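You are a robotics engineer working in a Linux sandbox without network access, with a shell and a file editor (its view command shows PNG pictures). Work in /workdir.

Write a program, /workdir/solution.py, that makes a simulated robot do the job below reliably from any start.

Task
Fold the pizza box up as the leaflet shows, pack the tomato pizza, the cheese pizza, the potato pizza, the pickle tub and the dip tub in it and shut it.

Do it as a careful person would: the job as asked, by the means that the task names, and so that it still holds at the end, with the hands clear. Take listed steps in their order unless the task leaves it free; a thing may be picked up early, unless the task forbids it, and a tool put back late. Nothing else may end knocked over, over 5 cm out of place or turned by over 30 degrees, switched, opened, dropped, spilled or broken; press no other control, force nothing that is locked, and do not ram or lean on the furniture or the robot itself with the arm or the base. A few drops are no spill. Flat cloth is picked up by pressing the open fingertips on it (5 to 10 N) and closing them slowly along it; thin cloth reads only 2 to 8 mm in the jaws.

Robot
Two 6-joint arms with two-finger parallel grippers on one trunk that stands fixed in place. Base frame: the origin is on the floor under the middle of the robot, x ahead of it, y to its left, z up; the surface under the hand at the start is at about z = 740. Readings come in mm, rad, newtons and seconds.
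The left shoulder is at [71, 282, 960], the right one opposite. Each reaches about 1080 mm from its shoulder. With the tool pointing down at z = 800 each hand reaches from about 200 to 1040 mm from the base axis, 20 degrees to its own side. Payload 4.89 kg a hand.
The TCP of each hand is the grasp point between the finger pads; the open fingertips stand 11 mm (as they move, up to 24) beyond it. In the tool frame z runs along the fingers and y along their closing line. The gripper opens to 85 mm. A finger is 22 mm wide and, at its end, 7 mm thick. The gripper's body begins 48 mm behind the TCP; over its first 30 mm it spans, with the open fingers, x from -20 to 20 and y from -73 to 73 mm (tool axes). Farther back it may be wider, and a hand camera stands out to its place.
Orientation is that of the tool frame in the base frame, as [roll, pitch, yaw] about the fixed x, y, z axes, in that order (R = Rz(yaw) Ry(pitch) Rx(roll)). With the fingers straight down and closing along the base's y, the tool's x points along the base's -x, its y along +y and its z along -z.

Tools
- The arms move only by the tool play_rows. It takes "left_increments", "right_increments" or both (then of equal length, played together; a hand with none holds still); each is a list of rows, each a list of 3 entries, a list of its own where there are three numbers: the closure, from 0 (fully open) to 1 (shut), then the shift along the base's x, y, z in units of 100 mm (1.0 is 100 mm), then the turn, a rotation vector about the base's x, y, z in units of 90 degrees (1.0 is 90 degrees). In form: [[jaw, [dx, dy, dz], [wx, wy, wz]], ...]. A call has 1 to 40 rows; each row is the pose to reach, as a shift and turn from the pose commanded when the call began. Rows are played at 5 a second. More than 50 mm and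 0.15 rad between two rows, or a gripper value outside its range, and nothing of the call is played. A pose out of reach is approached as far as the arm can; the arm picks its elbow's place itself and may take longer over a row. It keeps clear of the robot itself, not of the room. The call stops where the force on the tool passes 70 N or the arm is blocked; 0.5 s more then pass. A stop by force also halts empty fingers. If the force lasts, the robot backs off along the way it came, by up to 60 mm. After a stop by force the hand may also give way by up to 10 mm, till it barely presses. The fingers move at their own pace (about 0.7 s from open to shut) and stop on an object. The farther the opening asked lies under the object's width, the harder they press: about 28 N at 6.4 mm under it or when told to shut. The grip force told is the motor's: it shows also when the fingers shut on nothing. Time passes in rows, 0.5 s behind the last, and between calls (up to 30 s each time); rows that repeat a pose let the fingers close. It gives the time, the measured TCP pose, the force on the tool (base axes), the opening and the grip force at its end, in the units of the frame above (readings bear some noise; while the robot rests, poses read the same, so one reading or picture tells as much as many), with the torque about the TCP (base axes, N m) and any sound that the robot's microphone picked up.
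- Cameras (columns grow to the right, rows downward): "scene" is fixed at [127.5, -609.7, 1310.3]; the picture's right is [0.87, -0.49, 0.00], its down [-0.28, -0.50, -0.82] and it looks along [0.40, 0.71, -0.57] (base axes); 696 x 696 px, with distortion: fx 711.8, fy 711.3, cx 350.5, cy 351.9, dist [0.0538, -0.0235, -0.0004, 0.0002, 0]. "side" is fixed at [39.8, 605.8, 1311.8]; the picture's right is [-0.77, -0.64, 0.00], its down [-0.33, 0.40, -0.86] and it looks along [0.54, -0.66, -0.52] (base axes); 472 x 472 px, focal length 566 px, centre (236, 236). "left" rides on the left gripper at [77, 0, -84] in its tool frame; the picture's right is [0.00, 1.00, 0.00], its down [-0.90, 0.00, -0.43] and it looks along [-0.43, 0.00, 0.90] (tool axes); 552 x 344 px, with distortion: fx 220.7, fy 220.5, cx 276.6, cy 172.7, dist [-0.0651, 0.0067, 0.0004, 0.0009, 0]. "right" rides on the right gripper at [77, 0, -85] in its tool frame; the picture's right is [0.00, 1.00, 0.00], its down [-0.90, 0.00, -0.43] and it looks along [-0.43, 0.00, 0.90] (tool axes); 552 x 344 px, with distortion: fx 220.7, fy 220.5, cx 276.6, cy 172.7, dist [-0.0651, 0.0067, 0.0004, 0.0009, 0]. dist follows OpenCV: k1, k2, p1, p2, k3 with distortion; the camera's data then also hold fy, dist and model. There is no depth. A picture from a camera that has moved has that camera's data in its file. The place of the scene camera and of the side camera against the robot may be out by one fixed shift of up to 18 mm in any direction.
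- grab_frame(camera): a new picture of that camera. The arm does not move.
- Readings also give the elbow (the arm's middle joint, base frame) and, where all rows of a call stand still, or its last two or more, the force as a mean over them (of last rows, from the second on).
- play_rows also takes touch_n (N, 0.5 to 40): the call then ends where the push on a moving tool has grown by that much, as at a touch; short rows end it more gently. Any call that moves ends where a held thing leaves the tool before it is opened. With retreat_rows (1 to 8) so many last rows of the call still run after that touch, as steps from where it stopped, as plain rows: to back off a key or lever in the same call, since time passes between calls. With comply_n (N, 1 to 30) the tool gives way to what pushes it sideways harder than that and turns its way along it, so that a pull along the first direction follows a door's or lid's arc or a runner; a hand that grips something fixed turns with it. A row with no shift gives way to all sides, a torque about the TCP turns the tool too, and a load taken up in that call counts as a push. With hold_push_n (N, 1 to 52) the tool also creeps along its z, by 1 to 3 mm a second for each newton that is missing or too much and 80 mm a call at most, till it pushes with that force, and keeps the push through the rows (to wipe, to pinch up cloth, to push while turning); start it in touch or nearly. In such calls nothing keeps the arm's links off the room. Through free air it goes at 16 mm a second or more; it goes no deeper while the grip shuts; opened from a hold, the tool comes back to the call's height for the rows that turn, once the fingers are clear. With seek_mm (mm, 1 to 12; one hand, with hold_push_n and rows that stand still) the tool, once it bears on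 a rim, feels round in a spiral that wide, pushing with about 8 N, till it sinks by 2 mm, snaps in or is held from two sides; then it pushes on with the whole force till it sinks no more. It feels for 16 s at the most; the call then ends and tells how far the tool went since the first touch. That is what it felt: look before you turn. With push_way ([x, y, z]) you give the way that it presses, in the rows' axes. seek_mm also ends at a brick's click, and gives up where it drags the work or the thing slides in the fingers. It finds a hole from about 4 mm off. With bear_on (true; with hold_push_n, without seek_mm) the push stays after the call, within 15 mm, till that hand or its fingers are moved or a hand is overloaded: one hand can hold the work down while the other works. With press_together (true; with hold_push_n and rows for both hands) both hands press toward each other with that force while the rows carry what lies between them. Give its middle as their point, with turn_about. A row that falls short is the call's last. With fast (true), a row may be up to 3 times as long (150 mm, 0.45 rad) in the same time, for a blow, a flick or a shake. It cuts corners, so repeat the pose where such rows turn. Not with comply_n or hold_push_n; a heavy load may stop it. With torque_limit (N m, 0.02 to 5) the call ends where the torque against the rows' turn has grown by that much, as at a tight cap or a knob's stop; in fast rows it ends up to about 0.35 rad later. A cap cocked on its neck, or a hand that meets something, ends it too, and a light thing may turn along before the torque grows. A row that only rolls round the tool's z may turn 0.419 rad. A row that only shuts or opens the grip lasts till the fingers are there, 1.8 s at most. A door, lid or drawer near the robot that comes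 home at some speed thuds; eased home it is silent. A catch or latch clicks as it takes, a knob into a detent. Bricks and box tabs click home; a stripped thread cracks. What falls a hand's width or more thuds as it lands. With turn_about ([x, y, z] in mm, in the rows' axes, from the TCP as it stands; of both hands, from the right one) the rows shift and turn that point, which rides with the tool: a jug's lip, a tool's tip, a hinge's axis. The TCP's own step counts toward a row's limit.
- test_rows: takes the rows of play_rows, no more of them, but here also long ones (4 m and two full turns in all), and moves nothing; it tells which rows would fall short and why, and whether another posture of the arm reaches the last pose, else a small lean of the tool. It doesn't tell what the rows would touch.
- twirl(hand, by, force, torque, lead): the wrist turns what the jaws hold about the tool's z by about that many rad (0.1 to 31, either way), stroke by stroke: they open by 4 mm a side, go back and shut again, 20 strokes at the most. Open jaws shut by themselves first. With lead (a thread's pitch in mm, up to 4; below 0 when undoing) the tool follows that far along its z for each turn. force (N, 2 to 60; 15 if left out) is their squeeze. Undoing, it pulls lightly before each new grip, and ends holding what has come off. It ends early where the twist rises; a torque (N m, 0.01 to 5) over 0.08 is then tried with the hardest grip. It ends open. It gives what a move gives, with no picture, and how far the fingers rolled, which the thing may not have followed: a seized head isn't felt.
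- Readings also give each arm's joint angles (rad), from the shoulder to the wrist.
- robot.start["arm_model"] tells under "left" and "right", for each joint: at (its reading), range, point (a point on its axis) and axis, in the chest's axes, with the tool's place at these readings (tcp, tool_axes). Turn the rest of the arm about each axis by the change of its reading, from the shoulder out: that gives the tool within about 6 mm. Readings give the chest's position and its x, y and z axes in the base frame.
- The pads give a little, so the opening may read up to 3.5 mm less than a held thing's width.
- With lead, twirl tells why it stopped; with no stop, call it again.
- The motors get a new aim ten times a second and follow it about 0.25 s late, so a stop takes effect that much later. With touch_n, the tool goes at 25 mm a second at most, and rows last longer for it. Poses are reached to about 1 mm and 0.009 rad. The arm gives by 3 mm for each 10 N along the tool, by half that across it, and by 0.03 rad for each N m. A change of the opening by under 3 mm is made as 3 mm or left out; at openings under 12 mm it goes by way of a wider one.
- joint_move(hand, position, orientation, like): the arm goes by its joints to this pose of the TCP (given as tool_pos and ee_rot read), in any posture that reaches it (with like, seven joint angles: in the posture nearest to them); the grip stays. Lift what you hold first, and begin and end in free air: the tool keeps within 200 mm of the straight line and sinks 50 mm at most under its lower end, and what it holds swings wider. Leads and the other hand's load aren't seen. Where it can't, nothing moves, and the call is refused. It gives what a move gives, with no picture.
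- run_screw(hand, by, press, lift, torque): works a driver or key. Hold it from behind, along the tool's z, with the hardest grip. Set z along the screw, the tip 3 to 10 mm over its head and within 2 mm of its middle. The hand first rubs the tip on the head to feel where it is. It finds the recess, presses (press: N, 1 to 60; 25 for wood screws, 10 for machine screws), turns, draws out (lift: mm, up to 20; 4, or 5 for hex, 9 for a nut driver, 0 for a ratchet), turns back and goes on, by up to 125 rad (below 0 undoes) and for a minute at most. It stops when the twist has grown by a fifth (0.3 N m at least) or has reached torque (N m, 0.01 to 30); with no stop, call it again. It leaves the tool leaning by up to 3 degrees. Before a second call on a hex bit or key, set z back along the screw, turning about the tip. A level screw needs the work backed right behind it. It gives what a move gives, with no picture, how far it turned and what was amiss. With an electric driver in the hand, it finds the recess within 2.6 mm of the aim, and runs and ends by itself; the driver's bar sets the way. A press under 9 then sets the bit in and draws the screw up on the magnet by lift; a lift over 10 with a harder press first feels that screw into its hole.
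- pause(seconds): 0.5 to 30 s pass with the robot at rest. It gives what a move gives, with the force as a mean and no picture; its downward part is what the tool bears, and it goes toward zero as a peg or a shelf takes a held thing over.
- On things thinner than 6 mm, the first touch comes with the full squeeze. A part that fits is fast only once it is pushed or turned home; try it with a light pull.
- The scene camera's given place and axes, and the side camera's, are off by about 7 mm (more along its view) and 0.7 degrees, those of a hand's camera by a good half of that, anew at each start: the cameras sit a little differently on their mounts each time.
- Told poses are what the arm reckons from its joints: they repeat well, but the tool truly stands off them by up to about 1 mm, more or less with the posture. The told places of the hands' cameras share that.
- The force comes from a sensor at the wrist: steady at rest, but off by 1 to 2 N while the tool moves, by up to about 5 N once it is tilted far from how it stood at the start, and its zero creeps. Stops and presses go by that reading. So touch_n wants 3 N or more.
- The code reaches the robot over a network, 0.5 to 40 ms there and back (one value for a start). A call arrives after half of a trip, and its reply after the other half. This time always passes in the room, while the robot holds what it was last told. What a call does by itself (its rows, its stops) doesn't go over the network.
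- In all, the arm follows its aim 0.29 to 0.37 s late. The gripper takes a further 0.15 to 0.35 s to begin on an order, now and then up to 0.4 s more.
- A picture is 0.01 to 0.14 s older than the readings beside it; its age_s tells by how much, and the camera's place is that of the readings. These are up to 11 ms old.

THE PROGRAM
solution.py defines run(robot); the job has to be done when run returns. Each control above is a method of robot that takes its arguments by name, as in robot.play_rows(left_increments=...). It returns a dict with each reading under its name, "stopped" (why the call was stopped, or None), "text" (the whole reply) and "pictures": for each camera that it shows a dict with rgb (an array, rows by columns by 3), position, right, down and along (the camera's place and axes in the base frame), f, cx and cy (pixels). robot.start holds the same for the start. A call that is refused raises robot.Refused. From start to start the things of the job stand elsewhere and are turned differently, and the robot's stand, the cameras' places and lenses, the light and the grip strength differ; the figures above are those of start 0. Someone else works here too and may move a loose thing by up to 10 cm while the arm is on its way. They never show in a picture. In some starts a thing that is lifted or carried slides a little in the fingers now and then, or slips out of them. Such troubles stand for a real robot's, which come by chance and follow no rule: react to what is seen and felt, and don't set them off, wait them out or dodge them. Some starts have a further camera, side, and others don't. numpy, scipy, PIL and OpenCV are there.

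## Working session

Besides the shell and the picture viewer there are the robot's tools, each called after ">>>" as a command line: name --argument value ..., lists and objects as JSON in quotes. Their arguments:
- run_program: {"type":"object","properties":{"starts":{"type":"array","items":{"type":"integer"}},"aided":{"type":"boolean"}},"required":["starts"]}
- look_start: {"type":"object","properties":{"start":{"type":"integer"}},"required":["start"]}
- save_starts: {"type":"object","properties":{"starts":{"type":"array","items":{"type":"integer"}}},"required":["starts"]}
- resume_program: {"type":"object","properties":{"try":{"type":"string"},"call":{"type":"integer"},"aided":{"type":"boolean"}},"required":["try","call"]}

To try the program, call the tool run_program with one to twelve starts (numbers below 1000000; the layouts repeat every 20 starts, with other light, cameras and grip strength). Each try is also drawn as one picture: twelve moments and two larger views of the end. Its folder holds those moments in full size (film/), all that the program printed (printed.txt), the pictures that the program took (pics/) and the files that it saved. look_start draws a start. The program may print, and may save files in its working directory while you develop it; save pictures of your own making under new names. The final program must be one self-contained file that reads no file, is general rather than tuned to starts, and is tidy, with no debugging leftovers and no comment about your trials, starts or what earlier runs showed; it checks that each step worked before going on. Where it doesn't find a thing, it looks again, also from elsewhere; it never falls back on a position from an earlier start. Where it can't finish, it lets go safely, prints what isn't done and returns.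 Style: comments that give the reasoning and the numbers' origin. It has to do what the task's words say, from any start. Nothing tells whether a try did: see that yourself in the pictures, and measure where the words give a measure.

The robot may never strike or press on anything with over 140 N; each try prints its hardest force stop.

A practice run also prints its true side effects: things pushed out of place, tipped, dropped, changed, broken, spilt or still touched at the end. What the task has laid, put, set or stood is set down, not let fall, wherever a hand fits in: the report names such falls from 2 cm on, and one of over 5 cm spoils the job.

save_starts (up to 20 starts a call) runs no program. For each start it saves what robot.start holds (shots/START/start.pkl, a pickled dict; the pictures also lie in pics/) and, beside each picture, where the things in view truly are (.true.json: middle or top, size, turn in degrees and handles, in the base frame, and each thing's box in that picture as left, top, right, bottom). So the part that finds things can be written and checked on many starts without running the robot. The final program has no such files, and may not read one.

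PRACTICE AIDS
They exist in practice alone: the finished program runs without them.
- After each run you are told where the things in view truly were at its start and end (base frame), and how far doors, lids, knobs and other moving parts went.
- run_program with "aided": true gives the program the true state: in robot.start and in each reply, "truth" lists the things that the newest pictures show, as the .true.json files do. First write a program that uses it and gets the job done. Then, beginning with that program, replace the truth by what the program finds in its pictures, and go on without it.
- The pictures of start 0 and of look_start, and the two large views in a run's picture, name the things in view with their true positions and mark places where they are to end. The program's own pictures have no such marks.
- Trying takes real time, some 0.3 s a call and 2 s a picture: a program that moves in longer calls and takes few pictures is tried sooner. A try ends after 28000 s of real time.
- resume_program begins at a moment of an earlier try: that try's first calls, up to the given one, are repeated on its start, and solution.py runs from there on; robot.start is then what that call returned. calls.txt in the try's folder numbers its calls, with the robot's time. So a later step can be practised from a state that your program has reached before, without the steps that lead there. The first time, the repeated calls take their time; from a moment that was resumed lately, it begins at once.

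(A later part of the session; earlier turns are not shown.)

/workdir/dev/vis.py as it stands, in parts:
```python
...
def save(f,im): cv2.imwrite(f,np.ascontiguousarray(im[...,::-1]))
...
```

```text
truly, at the start (base frame, mm): pizza box middle [424.0, 160.0, 741.0], turned 7.0 degrees; tomato pizza middle [699.0, 132.0, 750.0], turned 115.0 degrees; pizza box inside top [423.0, 161.0, 743.0], turned 7.0 degrees; cheese pizza middle [646.0, 26.0, 750.0], turned -10.0 degrees; potato pizza middle [597.0, -68.0, 750.0], turned -82.0 degrees; pickle tub middle [720.0, 227.0, 750.0], turned 50.0 degrees; dip tub middle [650.0, -208.0, 750.0], turned -101.0 degrees; pizza box inner wall middle [445.0, -11.0, 741.0], turned to 0.0 degrees (shut 90.0, open 0.0); pizza box right front ear middle [548.0, 57.0, 741.0], turned to -0.0 degrees (shut 90.0, open 0.0); pizza box wall top middle [441.0, 17.0, 741.0], turned to 0.0 degrees (shut 90.0, open 0.0); pizza box right back ear middle [520.0, 288.0, 741.0], turned to 0.0 degrees (shut 90.0, open 0.0); pizza box front wall middle [438.0, 44.0, 741.0], turned to -0.0 degrees (shut 90.0, open 0.0); pizza box right lid wing middle [496.0, 401.0, 741.0], turned to 0.0 degrees (shut 90.0, open 0.0); pizza box right side middle [534.0, 173.0, 741.0], turned to -0.0 degrees (shut 90.0, open 0.0); pizza box back wall middle [409.0, 275.0, 741.0], turned to -0.0 degrees (shut 90.0, open 0.0); pizza box lid middle [396.0, 385.0, 741.0], turned to -0.0 degrees (shut 90.0, open 0.0)
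truly, at the end (base frame, mm): pizza box middle [423.0, 157.0, 741.0], turned 3.0 degrees; tomato pizza middle [378.0, 158.0, 753.0], turned 117.0 degrees; pizza box inside top [423.0, 159.0, 743.0], turned 3.0 degrees; cheese pizza middle [421.0, 203.0, 753.0], turned 82.0 degrees; potato pizza middle [466.0, 161.0, 753.0], turned -79.0 degrees; dip tub middle [457.0, 108.0, 753.0], turned -9.0 degrees; pizza box wall top middle [427.0, 69.0, 791.0], turned to 87.7 degrees (shut 90.0, open 0.0); pizza box front wall middle [427.0, 65.0, 766.0], turned to 89.4 degrees (shut 90.0, open 0.0); pizza box back wall middle [419.0, 250.0, 766.0], turned to 87.5 degrees (shut 90.0, open 0.0); pizza box inner wall middle [427.0, 72.0, 767.0], turned to 91.4 degrees (shut 90.0, open 0.0); pizza box lid flap middle [427.0, 77.0, 768.0], turned to 86.5 degrees (shut 90.0, open 0.0); pizza box left front ear middle [370.0, 66.0, 766.0], turned to 89.6 degrees (shut 90.0, open 0.0); pizza box right front ear middle [484.0, 71.0, 766.0], turned to 89.6 degrees (shut 90.0, open 0.0); pizza box left back ear middle [360.0, 243.0, 766.0], turned to 89.4 degrees (shut 90.0, open 0.0); pizza box right back ear middle [478.0, 248.0, 766.0], turned to 89.4 degrees (shut 90.0, open 0.0); pizza box lid middle [423.0, 164.0, 789.0], turned to 93.2 degrees (shut 90.0, open 0.0)
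truly, parts that move: pizza box inner wall turns from 90 (shut) to 0 (open) degrees: 0 at the start, 0 to 104.9 on the way, 91.4 at the end; pizza box right front ear turns from 90 (shut) to 0 (open) degrees: -0 at the start, -71.5 to 90.5 on the way, 89.6 at the end; pizza box wall top turns from 90 (shut) to 0 (open) degrees: 0 at the start, 0 to 97.9 on the way, 87.7 at the end; pizza box right back ear turns from 90 (shut) to 0 (open) degrees: 0 at the start, -71.5 to 90 on the way, 89.4 at the end; pizza box front wall turns from 90 (shut) to 0 (open) degrees: -0 at the start, -0.1 to 90.5 on the way, 89.4 at the end; pizza box right lid wing turns from 90 (shut) to 0 (open) degrees: 0 at the start, 0 to 172 on the way, 94.3 at the end; pizza box right side turns from 90 (shut) to 0 (open) degrees: -0 at the start, -0 to 158.7 on the way, 89.9 at the end; pizza box back wall turns from 90 (shut) to 0 (open) degrees: -0 at the start, -0 to 90.5 on the way, 87.5 at the end
The box is folded, packed and shut.

start 132: the program ran to its end; ended at 627 s after 334 calls; force stops 0; side effects: none; picture: runs/096_start132/film.png
truly, at the start (base frame, mm): pizza box middle [580.0, 45.0, 741.0], turned 167.0 degrees; tomato pizza middle [831.0, 68.0, 750.0], turned -3.0 degrees; pizza box inside top [580.0, 43.0, 743.0], turned 167.0 degrees; cheese pizza middle [799.0, -14.0, 750.0], turned 168.0 degrees; potato pizza middle [813.0, -101.0, 750.0], turned -160.0 degrees; pickle tub middle [802.0, 155.0, 750.0], turned 168.0 degrees; dip tub middle [725.0, -242.0, 750.0], turned -124.0 degrees; pizza box inner wall middle [620.0, 212.0, 741.0], turned to 0.0 degrees (shut 90.0, open 0.0); pizza box wall top middle [614.0, 185.0, 741.0],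 turned to -0.0 degrees (shut 90.0, open 0.0); pizza box front wall middle [607.0, 158.0, 741.0], turned to -0.0 degrees (shut 90.0, open 0.0); pizza box right front ear middle [500.0, 185.0, 741.0], turned to -0.0 degrees (shut 90.0, open 0.0); pizza box left front ear middle [716.0, 133.0, 741.0], turned to -0.0 degrees (shut 90.0, open 0.0); pizza box left lid wing middle [625.0, -203.0, 741.0], turned to 0.0 degrees (shut 90.0, open 0.0); pizza box left back ear middle [661.0, -94.0, 741.0], turned to 0.0 degrees (shut 90.0, open 0.0); pizza box lid middle [527.0, -176.0, 741.0], turned to 0.0 degrees (shut 90.0, open 0.0); pizza box lid flap middle [502.0, -280.0, 741.0], turned to 0.0 degrees (shut 90.0, open 0.0)
truly, at the end (base frame, mm): pizza box middle [580.0, 43.0, 741.0], turned 164.0 degrees; tomato pizza middle [537.0, 54.0, 753.0], turned -18.0 degrees; pizza box inside top [580.0, 42.0, 743.0], turned 164.0 degrees; cheese pizza middle [568.0, -3.0, 753.0], turned 63.0 degrees; potato pizza middle [621.0, 29.0, 753.0], turned -175.0 degrees; pickle tub middle [563.0, 104.0, 753.0], turned 63.0 degrees; dip tub middle [627.0, 85.0, 753.0], turned 131.0 degrees; pizza box wall top middle [604.0, 129.0, 791.0], turned to 87.5 degrees (shut 90.0, open 0.0); pizza box back wall middle [555.0, -46.0, 766.0], turned to 87.5 degrees (shut 90.0, open 0.0); pizza box front wall middle [605.0, 132.0, 766.0], turned to 89.4 degrees (shut 90.0, open 0.0); pizza box inner wall middle [603.0, 125.0, 767.0], turned to 91.7 degrees (shut 90.0, open 0.0); pizza box lid flap middle [602.0, 121.0, 768.0], turned to 86.5 degrees (shut 90.0, open 0.0); pizza box left front ear middle [659.0, 113.0, 766.0], turned to 89.6 degrees (shut 90.0, open 0.0); pizza box right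 front ear middle [549.0, 144.0, 766.0], turned to 89.6 degrees (shut 90.0, open 0.0); pizza box right back ear middle [500.0, -26.0, 766.0], turned to 89.4 degrees (shut 90.0, open 0.0); pizza box left back ear middle [613.0, -58.0, 766.0], turned to 89.4 degrees (shut 90.0, open 0.0)
truly, parts that move: pizza box inner wall turns from 90 (shut) to 0 (open) degrees: 0 at the start, 0 to 109.2 on the way, 91.7 at the end; pizza box wall top turns from 90 (shut) to 0 (open) degrees: -0 at the start, -0 to 97.6 on the way, 87.5 at the end; pizza box front wall turns from 90 (shut) to 0 (open) degrees: -0 at the start, -0 to 90.5 on the way, 89.4 at the end; pizza box right front ear turns from 90 (shut) to 0 (open) degrees: -0 at the start, -71.8 to 90.1 on the way, 89.6 at the end; pizza box left front ear turns from 90 (shut) to 0 (open) degrees: -0 at the start, -68.7 to 91 on the way, 89.6 at the end; pizza box left lid wing turns from 90 (shut) to 0 (open) degrees: 0 at the start, 0 to 172 on the way, 93.8 at the end; pizza box left back ear turns from 90 (shut) to 0 (open) degrees: 0 at the start, -68.7 to 90 on the way, 89.4 at the end; pizza box lid turns from 90 (shut) to 0 (open) degrees: 0 at the start, -0.2 to 93.2 on the way, 93.2 at the end
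The box is folded, packed and shut.

start 133: the program ran to its end; ended at 635 s after 346 calls; force stops 0; side effects: none; picture: runs/096_start133/film.png
truly, at the start (base frame, mm): pizza box middle [459.0, -48.0, 741.0], turned 159.0 degrees; tomato pizza middle [697.0, 52.0, 750.0], turned -72.0 degrees; pizza box inside top [459.0, -50.0, 743.0], turned 159.0 degrees; cheese pizza middle [726.0, -79.0, 750.0], turned 173.0 degrees; potato pizza middle [694.0, -168.0, 750.0], turned 0.0 degrees; pickle tub middle [696.0, 156.0, 750.0], turned 97.0 degrees; dip tub middle [603.0, -250.0, 750.0], turned 53.0 degrees; pizza box inner wall middle [520.0, 112.0, 741.0], turned to 0.0 degrees (shut 90.0, open 0.0); pizza box wall top middle [510.0, 86.0, 741.0], turned to -0.0 degrees (shut 90.0, open 0.0); pizza box front wall middle [500.0, 60.0, 741.0], turned to -0.0 degrees (shut 90.0, open 0.0); pizza box left front ear middle [605.0, 22.0, 741.0], turned to -0.0 degrees (shut 90.0, open 0.0); pizza box left back ear middle [522.0, -196.0, 741.0], turned to 0.0 degrees (shut 90.0, open 0.0); pizza box right front ear middle [397.0, 101.0, 741.0], turned to -0.0 degrees (shut 90.0, open 0.0); pizza box left lid wing middle [473.0, -300.0, 741.0], turned to 0.0 degrees (shut 90.0, open 0.0); pizza box left side middle [563.0, -88.0, 741.0], turned to 0.0 degrees (shut 90.0, open 0.0); pizza box back wall middle [418.0, -157.0, 741.0], turned to -0.0 degrees (shut 90.0, open 0.0)
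truly, at the end (base frame, mm): pizza box middle [458.0, -48.0, 741.0], turned 172.0 degrees; tomato pizza middle [414.0, -45.0, 753.0], turned -80.0 degrees; pizza box inside top [457.0, -49.0, 743.0], turned 172.0 degrees; cheese pizza middle [452.0, -96.0, 753.0], turned 76.0 degrees; potato pizza middle [501.0, -56.0, 753.0], turned -7.0 degrees; pickle tub middle [432.0, 8.0, 753.0], turned -1.0 degrees; dip tub middle [498.0, -2.0, 753.0], turned -20.0 degrees; pizza box wall top middle [469.0, 40.0, 791.0], turned to 87.2 degrees (shut 90.0, open 0.0); pizza box back wall middle [446.0, -140.0, 766.0], turned to 87.4 degrees (shut 90.0, open 0.0); pizza box front wall middle [470.0, 43.0, 766.0], turned to 89.4 degrees (shut 90.0, open 0.0); pizza box lid flap middle [468.0, 32.0, 770.0], turned to 87.0 degrees (shut 90.0, open 0.0); pizza box inner wall middle [469.0, 36.0, 767.0], turned to 92.0 degrees (shut 90.0, open 0.0); pizza box left back ear middle [505.0, -143.0, 766.0], turned to 89.4 degrees (shut 90.0, open 0.0); pizza box left front ear middle [526.0, 32.0, 766.0], turned to 89.6 degrees (shut 90.0, open 0.0); pizza box right back ear middle [388.0, -128.0, 766.0], turned to 89.4 degrees (shut 90.0, open 0.0); pizza box right front ear middle [412.0, 47.0, 766.0], turned to 89.6 degrees (shut 90.0, open 0.0)
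truly, parts that move: pizza box inner wall turns from 90 (shut) to 0 (open) degrees: 0 at the start, 0 to 108 on the way, 92 at the end; pizza box wall top turns from 90 (shut) to 0 (open) degrees: -0 at the start, -0 to 97.6 on the way, 87.2 at the end; pizza box front wall turns from 90 (shut) to 0 (open) degrees: -0 at the start, -0.1 to 90.6 on the way, 89.4 at the end; pizza box left front ear turns from 90 (shut) to 0 (open) degrees: -0 at the start, -71 to 91.9 on the way, 89.6 at the end; pizza box left back ear turns from 90 (shut) to 0 (open) degrees: 0 at the start, -71 to 90 on the way, 89.4 at the end; pizza box right front ear turns from 90 (shut) to 0 (open) degrees: -0 at the start, -71.8 to 92.8 on the way, 89.6 at the end; pizza box left lid wing turns from 90 (shut) to 0 (open) degrees: 0 at the start, 0 to 172 on the way, 93.9 at the end; pizza box left side turns from 90 (shut) to 0 (open) degrees: 0 at the start, 0 to 158.5 on the way, 90 at the end
The box is folded, packed and shut.

start 134: the program ran to its end; ended at 638 s after 334 calls; force stops 0; side effects: none; picture: runs/096_start134/film.png
truly, at the start (base frame, mm): pizza box middle [473.0, 56.0, 741.0], turned 167.0 degrees; tomato pizza middle [705.0, 110.0, 750.0], turned -7.0 degrees; pizza box inside top [472.0, 55.0, 743.0], turned 167.0 degrees; cheese pizza middle [724.0, -20.0, 750.0], turned -101.0 degrees; potato pizza middle [654.0, -103.0, 750.0], turned -174.0 degrees; pickle tub middle [649.0, 231.0, 750.0], turned 179.0 degrees; dip tub middle [622.0, -209.0, 750.0], turned 22.0 degrees; pizza box inner wall middle [510.0, 224.0, 741.0], turned to 0.0 degrees (shut 90.0, open 0.0); pizza box wall top middle [504.0, 197.0, 741.0], turned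 to -0.0 degrees (shut 90.0, open 0.0); pizza box left front ear middle [607.0, 147.0, 741.0], turned to -0.0 degrees (shut 90.0, open 0.0); pizza box front wall middle [498.0, 170.0, 741.0], turned to -0.0 degrees (shut 90.0, open 0.0); pizza box left lid wing middle [521.0, -191.0, 741.0], turned to 0.0 degrees (shut 90.0, open 0.0); pizza box left back ear middle [556.0, -81.0, 741.0], turned to 0.0 degrees (shut 90.0, open 0.0); pizza box lid middle [423.0, -165.0, 741.0], turned to 0.0 degrees (shut 90.0, open 0.0); pizza box back wall middle [447.0, -57.0, 741.0], turned to -0.0 degrees (shut 90.0, open 0.0); pizza box left side middle [581.0, 32.0, 741.0], turned to 0.0 degrees (shut 90.0, open 0.0)
truly, at the end (base frame, mm): pizza box middle [471.0, 57.0, 741.0], turned 168.0 degrees; tomato pizza middle [428.0, 63.0, 753.0], turned -19.0 degrees; pizza box inside top [471.0, 55.0, 743.0], turned 168.0 degrees; cheese pizza middle [461.0, 10.0, 753.0], turned 158.0 degrees; potato pizza middle [511.0, 46.0, 753.0], turned 176.0 degrees; pickle tub middle [449.0, 114.0, 753.0], turned 78.0 degrees; dip tub middle [514.0, 101.0, 753.0], turned -78.0 degrees; pizza box wall top middle [489.0, 144.0, 791.0], turned to 87.7 degrees (shut 90.0, open 0.0); pizza box back wall middle [453.0, -34.0, 766.0], turned to 87.4 degrees (shut 90.0, open 0.0); pizza box front wall middle [489.0, 147.0, 766.0], turned to 89.4 degrees (shut 90.0, open 0.0); pizza box lid flap middle [487.0, 135.0, 770.0], turned to 87.0 degrees (shut 90.0, open 0.0); pizza box inner wall middle [488.0, 140.0, 767.0], turned to 91.5 degrees (shut 90.0, open 0.0); pizza box right front ear middle [433.0, 155.0, 766.0], turned to 89.6 degrees (shut 90.0, open 0.0); pizza box left front ear middle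 [545.0, 132.0, 766.0], turned to 89.6 degrees (shut 90.0, open 0.0); pizza box right back ear middle [396.0, -18.0, 766.0], turned to 89.4 degrees (shut 90.0, open 0.0); pizza box left back ear middle [511.0, -42.0, 766.0], turned to 89.4 degrees (shut 90.0, open 0.0)
truly, parts that move: pizza box inner wall turns from 90 (shut) to 0 (open) degrees: 0 at the start, 0 to 105 on the way, 91.5 at the end; pizza box wall top turns from 90 (shut) to 0 (open) degrees: -0 at the start, -0 to 97.9 on the way, 87.7 at the end; pizza box left front ear turns from 90 (shut) to 0 (open) degrees: -0 at the start, -70.4 to 90.7 on the way, 89.6 at the end; pizza box front wall turns from 90 (shut) to 0 (open) degrees: -0 at the start, -0.1 to 90.5 on the way, 89.4 at the end; pizza box left lid wing turns from 90 (shut) to 0 (open) degrees: 0 at the start, 0 to 172 on the way, 94.7 at the end; pizza box left back ear turns from 90 (shut) to 0 (open) degrees: 0 at the start, -70.3 to 90 on the way, 89.4 at the end; pizza box lid turns from 90 (shut) to 0 (open) degrees: 0 at the start, -0.2 to 92.7 on the way, 92.7 at the end; pizza box back wall turns from 90 (shut) to 0 (open) degrees: -0 at the start, -0 to 90.5 on the way, 87.4 at the end
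The box is folded, packed and shut.

start 135: the program ran to its end; ended at 655 s after 331 calls; force stops 0; side effects: none; picture: runs/096_start135/film.png
truly, at the start (base frame, mm): pizza box middle [532.0, 122.0, 741.0], turned 159.0 degrees; tomato pizza middle [729.0, 100.0, 750.0], turned -115.0 degrees; pizza box inside top [531.0, 120.0, 743.0], turned 159.0 degrees; cheese pizza middle [713.0, -89.0, 750.0], turned -64.0 degrees; potato pizza middle [754.0, -239.0, 750.0], turned 116.0 degrees; pickle tub middle [754.0, 218.0, 750.0], turned -99.0 degrees; dip tub middle [791.0, -134.0, 750.0], turned 176.0 degrees; pizza box front wall middle [574.0, 230.0, 741.0], turned to -0.0 degrees (shut 90.0, open 0.0); pizza box wall top middle [584.0, 256.0, 741.0], turned to -0.0 degrees (shut 90.0, open 0.0); pizza box inner wall middle [594.0, 282.0, 741.0], turned to 0.0 degrees (shut 90.0, open 0.0); pizza box right front ear middle [471.0, 272.0, 741.0], turned to 0.0 degrees (shut 90.0, open 0.0); pizza box left front ear middle [678.0, 192.0, 741.0], turned to -0.0 degrees (shut 90.0, open 0.0); pizza box right side middle [428.0, 162.0, 741.0], turned to 0.0 degrees (shut 90.0, open 0.0); pizza box left side middle [636.0, 82.0, 741.0], turned to 0.0 degrees (shut 90.0, open 0.0); pizza box left lid wing middle [543.0, -129.0, 741.0], turned to 0.0 degrees (shut 90.0, open 0.0); pizza box lid middle [450.0, -90.0, 741.0], turned to 0.0 degrees (shut 90.0, open 0.0)
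truly, at the end (base frame, mm): pizza box middle [532.0, 124.0, 741.0], turned 160.0 degrees; tomato pizza middle [491.0, 138.0, 753.0], turned -135.0 degrees; pizza box inside top [532.0, 123.0, 743.0], turned 160.0 degrees; cheese pizza middle [516.0, 81.0, 753.0], turned -174.0 degrees; potato pizza middle [572.0, 107.0, 753.0], turned 96.0 degrees; pickle tub middle [520.0, 185.0, 753.0], turned 151.0 degrees; dip tub middle [582.0, 162.0, 753.0], turned 66.0 degrees; pizza box wall top middle [563.0, 207.0, 791.0], turned to 87.5 degrees (shut 90.0, open 0.0); pizza box front wall middle [564.0, 210.0, 766.0], turned to 89.4 degrees (shut 90.0, open 0.0); pizza box back wall middle [500.0, 37.0, 766.0], turned to 87.5 degrees (shut 90.0, open 0.0); pizza box lid flap middle [560.0, 199.0, 769.0], turned to 86.7 degrees (shut 90.0, open 0.0); pizza box inner wall middle [562.0, 204.0, 767.0], turned to 91.7 degrees (shut 90.0, open 0.0); pizza box right front ear middle [509.0, 227.0, 766.0], turned to 89.6 degrees (shut 90.0, open 0.0); pizza box left front ear middle [617.0, 187.0, 766.0], turned to 89.6 degrees (shut 90.0, open 0.0); pizza box right back ear middle [446.0, 62.0, 766.0], turned to 89.4 degrees (shut 90.0, open 0.0); pizza box left back ear middle [557.0, 21.0, 766.0], turned to 89.4 degrees (shut 90.0, open 0.0)
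truly, parts that move: pizza box front wall turns from 90 (shut) to 0 (open) degrees: -0 at the start, -0.1 to 90.5 on the way, 89.4 at the end; pizza box wall top turns from 90 (shut) to 0 (open) degrees: -0 at the start, -0 to 97.7 on the way, 87.5 at the end; pizza box inner wall turns from 90 (shut) to 0 (open) degrees: 0 at the start, 0 to 107.6 on the way, 91.7 at the end; pizza box right front ear turns from 90 (shut) to 0 (open) degrees: 0 at the start, -71.2 to 90.2 on the way, 89.6 at the end; pizza box left front ear turns from 90 (shut) to 0 (open) degrees: -0 at the start, -68.9 to 91.9 on the way, 89.6 at the end; pizza box right side turns from 90 (shut) to 0 (open) degrees: 0 at the start, 0 to 158.6 on the way, 89.8 at the end; pizza box left side turns from 90 (shut) to 0 (open) degrees: 0 at the start, 0 to 157.9 on the way, 89.9 at the end; pizza box left lid wing turns from 90 (shut) to 0 (open) degrees: 0 at the start, 0 to 172 on the way, 94.5 at the end
The box is folded, packed and shut.

start 136: the program ran to its end; ended at 625 s after 328 calls; force stops 0; side effects: none; picture: runs/096_start136/film.png
truly, at the start (base frame, mm): pizza box middle [473.0, 3.0, 741.0], turned 175.0 degrees; tomato pizza middle [749.0, 116.0, 750.0], turned 171.0 degrees; pizza box inside top [473.0, 1.0, 743.0], turned 175.0 degrees; cheese pizza middle [781.0, -16.0, 750.0], turned 79.0 degrees; potato pizza middle [751.0, -122.0, 750.0], turned 164.0 degrees; pickle tub middle [793.0, 212.0, 750.0], turned 169.0 degrees; dip tub middle [774.0, -252.0, 750.0], turned 19.0 degrees; pizza box left lid wing middle [555.0, -235.0, 741.0], turned to 0.0 degrees (shut 90.0, open 0.0); pizza box lid middle [454.0, -223.0, 741.0], turned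 to 0.0 degrees (shut 90.0, open 0.0); pizza box left back ear middle [574.0, -121.0, 741.0], turned to 0.0 degrees (shut 90.0, open 0.0); pizza box lid flap middle [446.0, -329.0, 741.0], turned to 0.0 degrees (shut 90.0, open 0.0); pizza box back wall middle [463.0, -113.0, 741.0], turned to -0.0 degrees (shut 90.0, open 0.0); pizza box right lid wing middle [353.0, -219.0, 741.0], turned to 0.0 degrees (shut 90.0, open 0.0); small croquette middle [520.0, -415.0, 759.0], turned -90.0 degrees; chicken bite middle [442.0, -410.0, 758.0], turned -90.0 degrees; pizza box right back ear middle [353.0, -103.0, 741.0], turned to 0.0 degrees (shut 90.0, open 0.0)
truly, at the end (base frame, mm): pizza box middle [473.0, 3.0, 741.0], turned 179.0 degrees; tomato pizza middle [430.0, 2.0, 753.0], turned 170.0 degrees; pizza box inside top [473.0, 2.0, 743.0], turned 179.0 degrees; cheese pizza middle [471.0, -44.0, 753.0], turned -12.0 degrees; potato pizza middle [515.0, -1.0, 753.0], turned 163.0 degrees; pickle tub middle [441.0, 56.0, 753.0], turned 78.0 degrees; dip tub middle [508.0, 54.0, 753.0], turned -71.0 degrees; pizza box wall top middle [475.0, 92.0, 791.0], turned to 87.1 degrees (shut 90.0, open 0.0); pizza box front wall middle [475.0, 95.0, 766.0], turned to 89.4 degrees (shut 90.0, open 0.0); pizza box back wall middle [470.0, -89.0, 766.0], turned to 87.5 degrees (shut 90.0, open 0.0); pizza box lid flap middle [475.0, 84.0, 769.0], turned to 86.6 degrees (shut 90.0, open 0.0); pizza box inner wall middle [475.0, 88.0, 767.0], turned to 92.1 degrees (shut 90.0, open 0.0); pizza box right front ear middle [418.0, 93.0, 766.0], turned to 89.6 degrees (shut 90.0, open 0.0); pizza box left front ear middle [532.0, 90.0, 766.0], turned to 89.6 degrees (shut 90.0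, open 0.0); pizza box right back ear middle [412.0, -83.0, 766.0], turned to 89.4 degrees (shut 90.0, open 0.0); pizza box left back ear middle [530.0, -87.0, 766.0], turned to 89.4 degrees (shut 90.0, open 0.0)
truly, parts that move: pizza box left lid wing turns from 90 (shut) to 0 (open) degrees: 0 at the start, 0 to 172 on the way, 94.2 at the end; pizza box lid turns from 90 (shut) to 0 (open) degrees: 0 at the start, -0.3 to 93 on the way, 93 at the end; pizza box left back ear turns from 90 (shut) to 0 (open) degrees: 0 at the start, -69.3 to 90 on the way, 89.4 at the end; pizza box lid flap turns from 90 (shut) to 0 (open) degrees: 0 at the start, -1.3 to 100.3 on the way, 86.6 at the end; pizza box back wall turns from 90 (shut) to 0 (open) degrees: -0 at the start, -0 to 90.5 on the way, 87.5 at the end; pizza box right lid wing turns from 90 (shut) to 0 (open) degrees: 0 at the start, 0 to 172 on the way, 94.6 at the end; pizza box right back ear turns from 90 (shut) to 0 (open) degrees: 0 at the start, -71.2 to 90 on the way, 89.4 at the end; pizza box inner wall turns from 90 (shut) to 0 (open) degrees: 0 at the start, 0 to 108.6 on the way, 92.1 at the end
The box is folded, packed and shut.

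start 137: the program ran to its end; ended at 627 s after 339 calls; force stops 0; side effects: none; picture: runs/096_start137/film.png
truly, at the start (base frame, mm): pizza box middle [539.0, -31.0, 741.0], turned 151.0 degrees; tomato pizza middle [762.0, 76.0, 750.0], turned -131.0 degrees; pizza box inside top [538.0, -32.0, 743.0], turned 151.0 degrees; cheese pizza middle [772.0, -31.0, 750.0], turned -175.0 degrees; potato pizza middle [756.0, -135.0, 750.0], turned 139.0 degrees; pickle tub middle [700.0, 183.0, 750.0], turned 69.0 degrees; dip tub middle [662.0, -303.0, 750.0], turned -118.0 degrees; pizza box left lid wing middle [515.0, -282.0, 741.0], turned to 0.0 degrees (shut 90.0, open 0.0); pizza box left back ear middle [579.0, -186.0, 741.0], turned to 0.0 degrees (shut 90.0, open 0.0); small croquette middle [520.0, -465.0, 759.0], turned -90.0 degrees; pizza box right front ear middle [498.0, 126.0, 741.0], turned to -0.0 degrees (shut 90.0, open 0.0); pizza box lid middle [428.0, -230.0, 741.0], turned to 0.0 degrees (shut 90.0, open 0.0); pizza box inner wall middle [622.0, 119.0, 741.0], turned to 0.0 degrees (shut 90.0, open 0.0); chicken bite middle [442.0, -460.0, 758.0], turned -90.0 degrees; pizza box wall top middle [608.0, 95.0, 741.0], turned to -0.0 degrees (shut 90.0, open 0.0); pizza box back wall middle [482.0, -133.0, 741.0], turned to -0.0 degrees (shut 90.0, open 0.0)
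truly, at the end (base frame, mm): pizza box middle [538.0, -29.0, 741.0], turned 161.0 degrees; tomato pizza middle [496.0, -18.0, 753.0], turned -155.0 degrees; pizza box inside top [537.0, -31.0, 743.0], turned 161.0 degrees; cheese pizza middle [522.0, -74.0, 753.0], turned 76.0 degrees; potato pizza middle [577.0, -46.0, 753.0], turned 120.0 degrees; pickle tub middle [524.0, 31.0, 753.0], turned -40.0 degrees; dip tub middle [587.0, 8.0, 753.0], turned 134.0 degrees; pizza box wall top middle [566.0, 55.0, 791.0], turned to 87.8 degrees (shut 90.0, open 0.0); pizza box back wall middle [507.0, -117.0, 766.0], turned to 87.4 degrees (shut 90.0, open 0.0); pizza box front wall middle [568.0, 58.0, 766.0], turned to 89.4 degrees (shut 90.0, open 0.0); pizza box lid flap middle [564.0, 47.0, 770.0], turned to 86.9 degrees (shut 90.0, open 0.0); pizza box inner wall middle [565.0, 51.0, 767.0], turned to 91.3 degrees (shut 90.0, open 0.0); pizza box left back ear middle [564.0, -132.0, 766.0], turned to 89.4 degrees (shut 90.0, open 0.0); pizza box right back ear middle [453.0, -93.0, 766.0], turned to 89.4 degrees (shut 90.0, open 0.0); pizza box right front ear middle [512.0, 73.0, 766.0], turned to 89.6 degrees (shut 90.0, open 0.0); pizza box left front ear middle [620.0, 36.0, 766.0], turned to 89.6 degrees (shut 90.0, open 0.0)
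truly, parts that move: pizza box left lid wing turns from 90 (shut) to 0 (open) degrees: 0 at the start, 0 to 172 on the way, 93.9 at the end; pizza box left back ear turns from 90 (shut) to 0 (open) degrees: 0 at the start, -69.3 to 90 on the way, 89.4 at the end; pizza box right front ear turns from 90 (shut) to 0 (open) degrees: -0 at the start, -70.7 to 90.8 on the way, 89.6 at the end; pizza box lid turns from 90 (shut) to 0 (open) degrees: 0 at the start, 0 to 92.8 on the way, 92.8 at the end; pizza box inner wall turns from 90 (shut) to 0 (open) degrees: 0 at the start, 0 to 108.9 on the way, 91.3 at the end; pizza box wall top turns from 90 (shut) to 0 (open) degrees: -0 at the start, -0 to 97.7 on the way, 87.8 at the end; pizza box back wall turns from 90 (shut) to 0 (open) degrees: -0 at the start, -0 to 90.5 on the way, 87.4 at the end; pizza box right lid wing turns from 90 (shut) to 0 (open) degrees: 0 at the start, 0 to 171.5 on the way, 93.9 at the end
The box is folded, packed and shut.

start 138: the program ran to its end; ended at 610 s after 332 calls; force stops 0; side effects: none; picture: runs/096_start138/film.png
truly, at the start (base frame, mm): pizza box middle [425.0, 13.0, 741.0], turned -172.0 degrees; tomato pizza middle [654.0, 37.0, 750.0], turned 163.0 degrees; pizza box inside top [425.0, 11.0, 743.0], turned -172.0 degrees; cheese pizza middle [772.0, 215.0, 750.0], turned -157.0 degrees; potato pizza middle [660.0, -104.0, 750.0], turned 22.0 degrees; pickle tub middle [670.0, 165.0, 750.0], turned -70.0 degrees; dip tub middle [665.0, -192.0, 750.0], turned -120.0 degrees; pizza box left lid wing middle [557.0, -201.0, 741.0], turned to 0.0 degrees (shut 90.0, open 0.0); pizza box lid middle [456.0, -212.0, 741.0], turned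 to 0.0 degrees (shut 90.0, open 0.0); pizza box left back ear middle [551.0, -86.0, 741.0], turned to 0.0 degrees (shut 90.0, open 0.0); pizza box back wall middle [441.0, -102.0, 741.0], turned to -0.0 degrees (shut 90.0, open 0.0); pizza box lid flap middle [471.0, -318.0, 741.0], turned to 0.0 degrees (shut 90.0, open 0.0); card holder middle [781.0, 583.0, 811.0], turned -90.0 degrees; pizza box right lid wing middle [356.0, -229.0, 741.0], turned to 0.0 degrees (shut 90.0, open 0.0); cheese potato price card middle [782.0, 468.0, 781.0], turned -90.0 degrees; pizza box right back ear middle [331.0, -117.0, 741.0], turned to 0.0 degrees (shut 90.0, open 0.0)
truly, at the end (base frame, mm): pizza box middle [423.0, 12.0, 741.0], turned -174.0 degrees; tomato pizza middle [381.0, 5.0, 753.0], turned 169.0 degrees; pizza box inside top [424.0, 10.0, 743.0], turned -174.0 degrees; cheese pizza middle [429.0, -34.0, 753.0], turned 119.0 degrees; potato pizza middle [468.0, 13.0, 753.0], turned 28.0 degrees; pickle tub middle [385.0, 60.0, 753.0], turned -154.0 degrees; dip tub middle [453.0, 66.0, 753.0], turned 156.0 degrees; pizza box wall top middle [414.0, 100.0, 791.0], turned to 86.6 degrees (shut 90.0, open 0.0); pizza box front wall middle [414.0, 104.0, 766.0], turned to 89.4 degrees (shut 90.0, open 0.0); pizza box back wall middle [433.0, -80.0, 766.0], turned to 87.5 degrees (shut 90.0, open 0.0); pizza box inner wall middle [415.0, 96.0, 767.0], turned to 92.5 degrees (shut 90.0, open 0.0); pizza box lid flap middle [415.0, 92.0, 769.0], turned to 86.6 degrees (shut 90.0, open 0.0); pizza box left front ear middle [471.0, 106.0, 766.0], turned to 89.6 degrees (shut 90.0, open 0.0); pizza box right front ear middle [357.0, 94.0, 766.0], turned to 89.6 degrees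 (shut 90.0, open 0.0); pizza box left back ear middle [491.0, -70.0, 766.0], turned to 89.4 degrees (shut 90.0, open 0.0); pizza box right back ear middle [374.0, -82.0, 766.0], turned to 89.4 degrees (shut 90.0, open 0.0)
truly, parts that move: pizza box left lid wing turns from 90 (shut) to 0 (open) degrees: 0 at the start, 0 to 172 on the way, 93 at the end; pizza box lid turns from 90 (shut) to 0 (open) degrees: 0 at the start, -0.2 to 93.1 on the way, 93.1 at the end; pizza box left back ear turns from 90 (shut) to 0 (open) degrees: 0 at the start, -70.5 to 90 on the way, 89.4 at the end; pizza box back wall turns from 90 (shut) to 0 (open) degrees: -0 at the start, -0 to 90.5 on the way, 87.5 at the end; pizza box lid flap turns from 90 (shut) to 0 (open) degrees: 0 at the start, -1.6 to 99.6 on the way, 86.6 at the end; pizza box right lid wing turns from 90 (shut) to 0 (open) degrees: 0 at the start, 0 to 172 on the way, 95.5 at the end; pizza box right back ear turns from 90 (shut) to 0 (open) degrees: 0 at the start, -72.2 to 90 on the way, 89.4 at the end; pizza box inner wall turns from 90 (shut) to 0 (open) degrees: 0 at the start, 0 to 108.7 on the way, 92.5 at the end
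The box is folded, packed and shut.

start 139: the program ran to its end; ended at 632 s after 337 calls; force stops 0; side effects: none; picture: runs/096_start139/film.png
truly, at the start (base frame, mm): pizza box middle [526.0, 68.0, 741.0], turned -172.0 degrees; tomato pizza middle [735.0, 172.0, 750.0], turned 91.0 degrees; pizza box inside top [526.0, 66.0, 743.0], turned -172.0 degrees; cheese pizza middle [799.0, 72.0, 750.0], turned -28.0 degrees; potato pizza middle [797.0, -24.0, 750.0], turned -160.0 degrees; pickle tub middle [748.0, 293.0, 750.0], turned 5.0 degrees; dip tub middle [741.0, -189.0, 750.0], turned -171.0 degrees; pizza box left lid wing middle [659.0, -146.0, 741.0], turned to 0.0 degrees (shut 90.0, open 0.0); pizza box lid middle [558.0, -157.0, 741.0], turned to 0.0 degrees (shut 90.0, open 0.0); pizza box lid flap middle [573.0, -262.0, 741.0], turned to 0.0 degrees (shut 90.0, open 0.0); small croquette middle [570.0, -365.0, 759.0], turned -90.0 degrees; pizza box left back ear middle [652.0, -31.0, 741.0], turned to 0.0 degrees (shut 90.0, open 0.0); pizza box back wall middle [542.0, -47.0, 741.0], turned to -0.0 degrees (shut 90.0, open 0.0); pizza box right lid wing middle [458.0, -174.0, 741.0], turned to 0.0 degrees (shut 90.0, open 0.0); chicken bite middle [492.0, -360.0, 758.0], turned -90.0 degrees; pizza box inner wall middle [502.0, 238.0, 741.0], turned to 0.0 degrees (shut 90.0, open 0.0)
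truly, at the end (base frame, mm): pizza box middle [525.0, 69.0, 741.0], turned -173.0 degrees; tomato pizza middle [482.0, 62.0, 753.0], turned 97.0 degrees; pizza box inside top [525.0, 68.0, 743.0], turned -173.0 degrees; cheese pizza middle [531.0, 23.0, 753.0], turned -111.0 degrees; potato pizza middle [567.0, 72.0, 753.0], turned -153.0 degrees; pickle tub middle [486.0, 118.0, 753.0], turned -77.0 degrees; dip tub middle [553.0, 125.0, 753.0], turned 76.0 degrees; pizza box wall top middle [514.0, 157.0, 791.0], turned to 86.7 degrees (shut 90.0, open 0.0); pizza box front wall middle [513.0, 160.0, 766.0], turned to 89.4 degrees (shut 90.0, open 0.0); pizza box back wall middle [536.0, -23.0, 766.0], turned to 87.5 degrees (shut 90.0, open 0.0); pizza box lid flap middle [515.0, 149.0, 769.0], turned to 86.7 degrees (shut 90.0, open 0.0); pizza box inner wall middle [514.0, 153.0, 767.0], turned to 92.5 degrees (shut 90.0, open 0.0); pizza box left front ear middle [571.0, 164.0, 766.0], turned to 89.6 degrees (shut 90.0, open 0.0); pizza box right front ear middle [457.0, 150.0, 766.0], turned to 89.6 degrees (shut 90.0, open 0.0); pizza box left back ear middle [594.0, -11.0, 766.0], turned to 89.4 degrees (shut 90.0, open 0.0); pizza box right back ear middle [477.0, -26.0, 766.0], turned to 89.4 degrees (shut 90.0, open 0.0)
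truly, parts that move: pizza box left lid wing turns from 90 (shut) to 0 (open) degrees: 0 at the start, 0 to 172 on the way, 94.4 at the end; pizza box lid turns from 90 (shut) to 0 (open) degrees: 0 at the start, -0.2 to 93 on the way, 93 at the end; pizza box lid flap turns from 90 (shut) to 0 (open) degrees: 0 at the start, -1.3 to 105 on the way, 86.7 at the end; pizza box left back ear turns from 90 (shut) to 0 (open) degrees: 0 at the start, -68.7 to 90 on the way, 89.4 at the end; pizza box back wall turns from 90 (shut) to 0 (open) degrees: -0 at the start, -0 to 90.5 on the way, 87.5 at the end; pizza box right lid wing turns from 90 (shut) to 0 (open) degrees: 0 at the start, -0.1 to 172 on the way, 94.5 at the end; pizza box inner wall turns from 90 (shut) to 0 (open) degrees: 0 at the start, 0 to 108.7 on the way, 92.5 at the end; pizza box right front ear turns from 90 (shut) to 0 (open) degrees: -0 at the start, -71.6 to 92 on the way, 89.6 at the end
The box is folded, packed and shut.
```

```bash
cd /workdir; d=runs/096_start130; tail -32 $d/calls.txt; ls $d/pics | tail -12; ls $d/film; python3 - <<'E'
from PIL import Image
import glob
d='/workdir/runs/096_start130/'
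fs=sorted(glob.glob(d+'pics/*.png'))[-4:]
W=Image.new('RGB',(1656,1100),'white')
for k,f in enumerate(fs[1:]): W.paste(Image.open(f).convert('RGB'),(k*552,0))
for k,f in enumerate(sorted(glob.glob(d+'film/*.png'))[-3:]): W.paste(Image.open(f).convert('RGB').crop((44,0,596,400)),(k*552,350))
W.paste(Image.open(fs[0]).convert('RGB'),(0,755))
W.save('/tmp/a.png'); print(fs)
E
```

```text
303 564.6 s grab_frame
304 568.3 s play_rows
305 569.5 s play_rows
306 571.2 s play_rows
307 571.2 s grab_frame
308 574.8 s play_rows
309 577.2 s play_rows
310 577.2 s grab_frame
311 579.3 s play_rows
312 581.4 s play_rows
313 583.3 s play_rows
314 585.9 s play_rows
315 589.6 s play_rows
316 593.9 s play_rows
317 595.9 s play_rows
318 599.6 s play_rows
319 601.6 s play_rows
320 603.8 s play_rows
321 605.5 s play_rows
322 609.8 s play_rows
323 611.4 s play_rows
324 613.3 s play_rows
325 615.1 s play_rows
326 617.0 s play_rows
327 618.1 s play_rows
328 620.8 s play_rows
329 622.4 s play_rows
330 627.1 s play_rows
331 628.5 s play_rows
332 630.4 s play_rows
333 630.4 s grab_frame
334 630.4 s grab_frame
337_right.json
337_right.png
347_right.json
347_right.png
351_right.json
351_right.png
354_left.json
354_left.png
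379_left.json
379_left.png
380_right.json
380_right.png
00_0s.png
01_34s.png
02_68s.png
03_91s.png
04_121s.png
05_152s.png
06_207s.png
07_259s.png
08_327s.png
09_404s.png
10_527s.png
11_630s.png
['/workdir/runs/096_start130/pics/351_right.png', '/workdir/runs/096_start130/pics/354_left.png', '/workdir/runs/096_start130/pics/379_left.png', '/workdir/runs/096_start130/pics/380_right.png']
```

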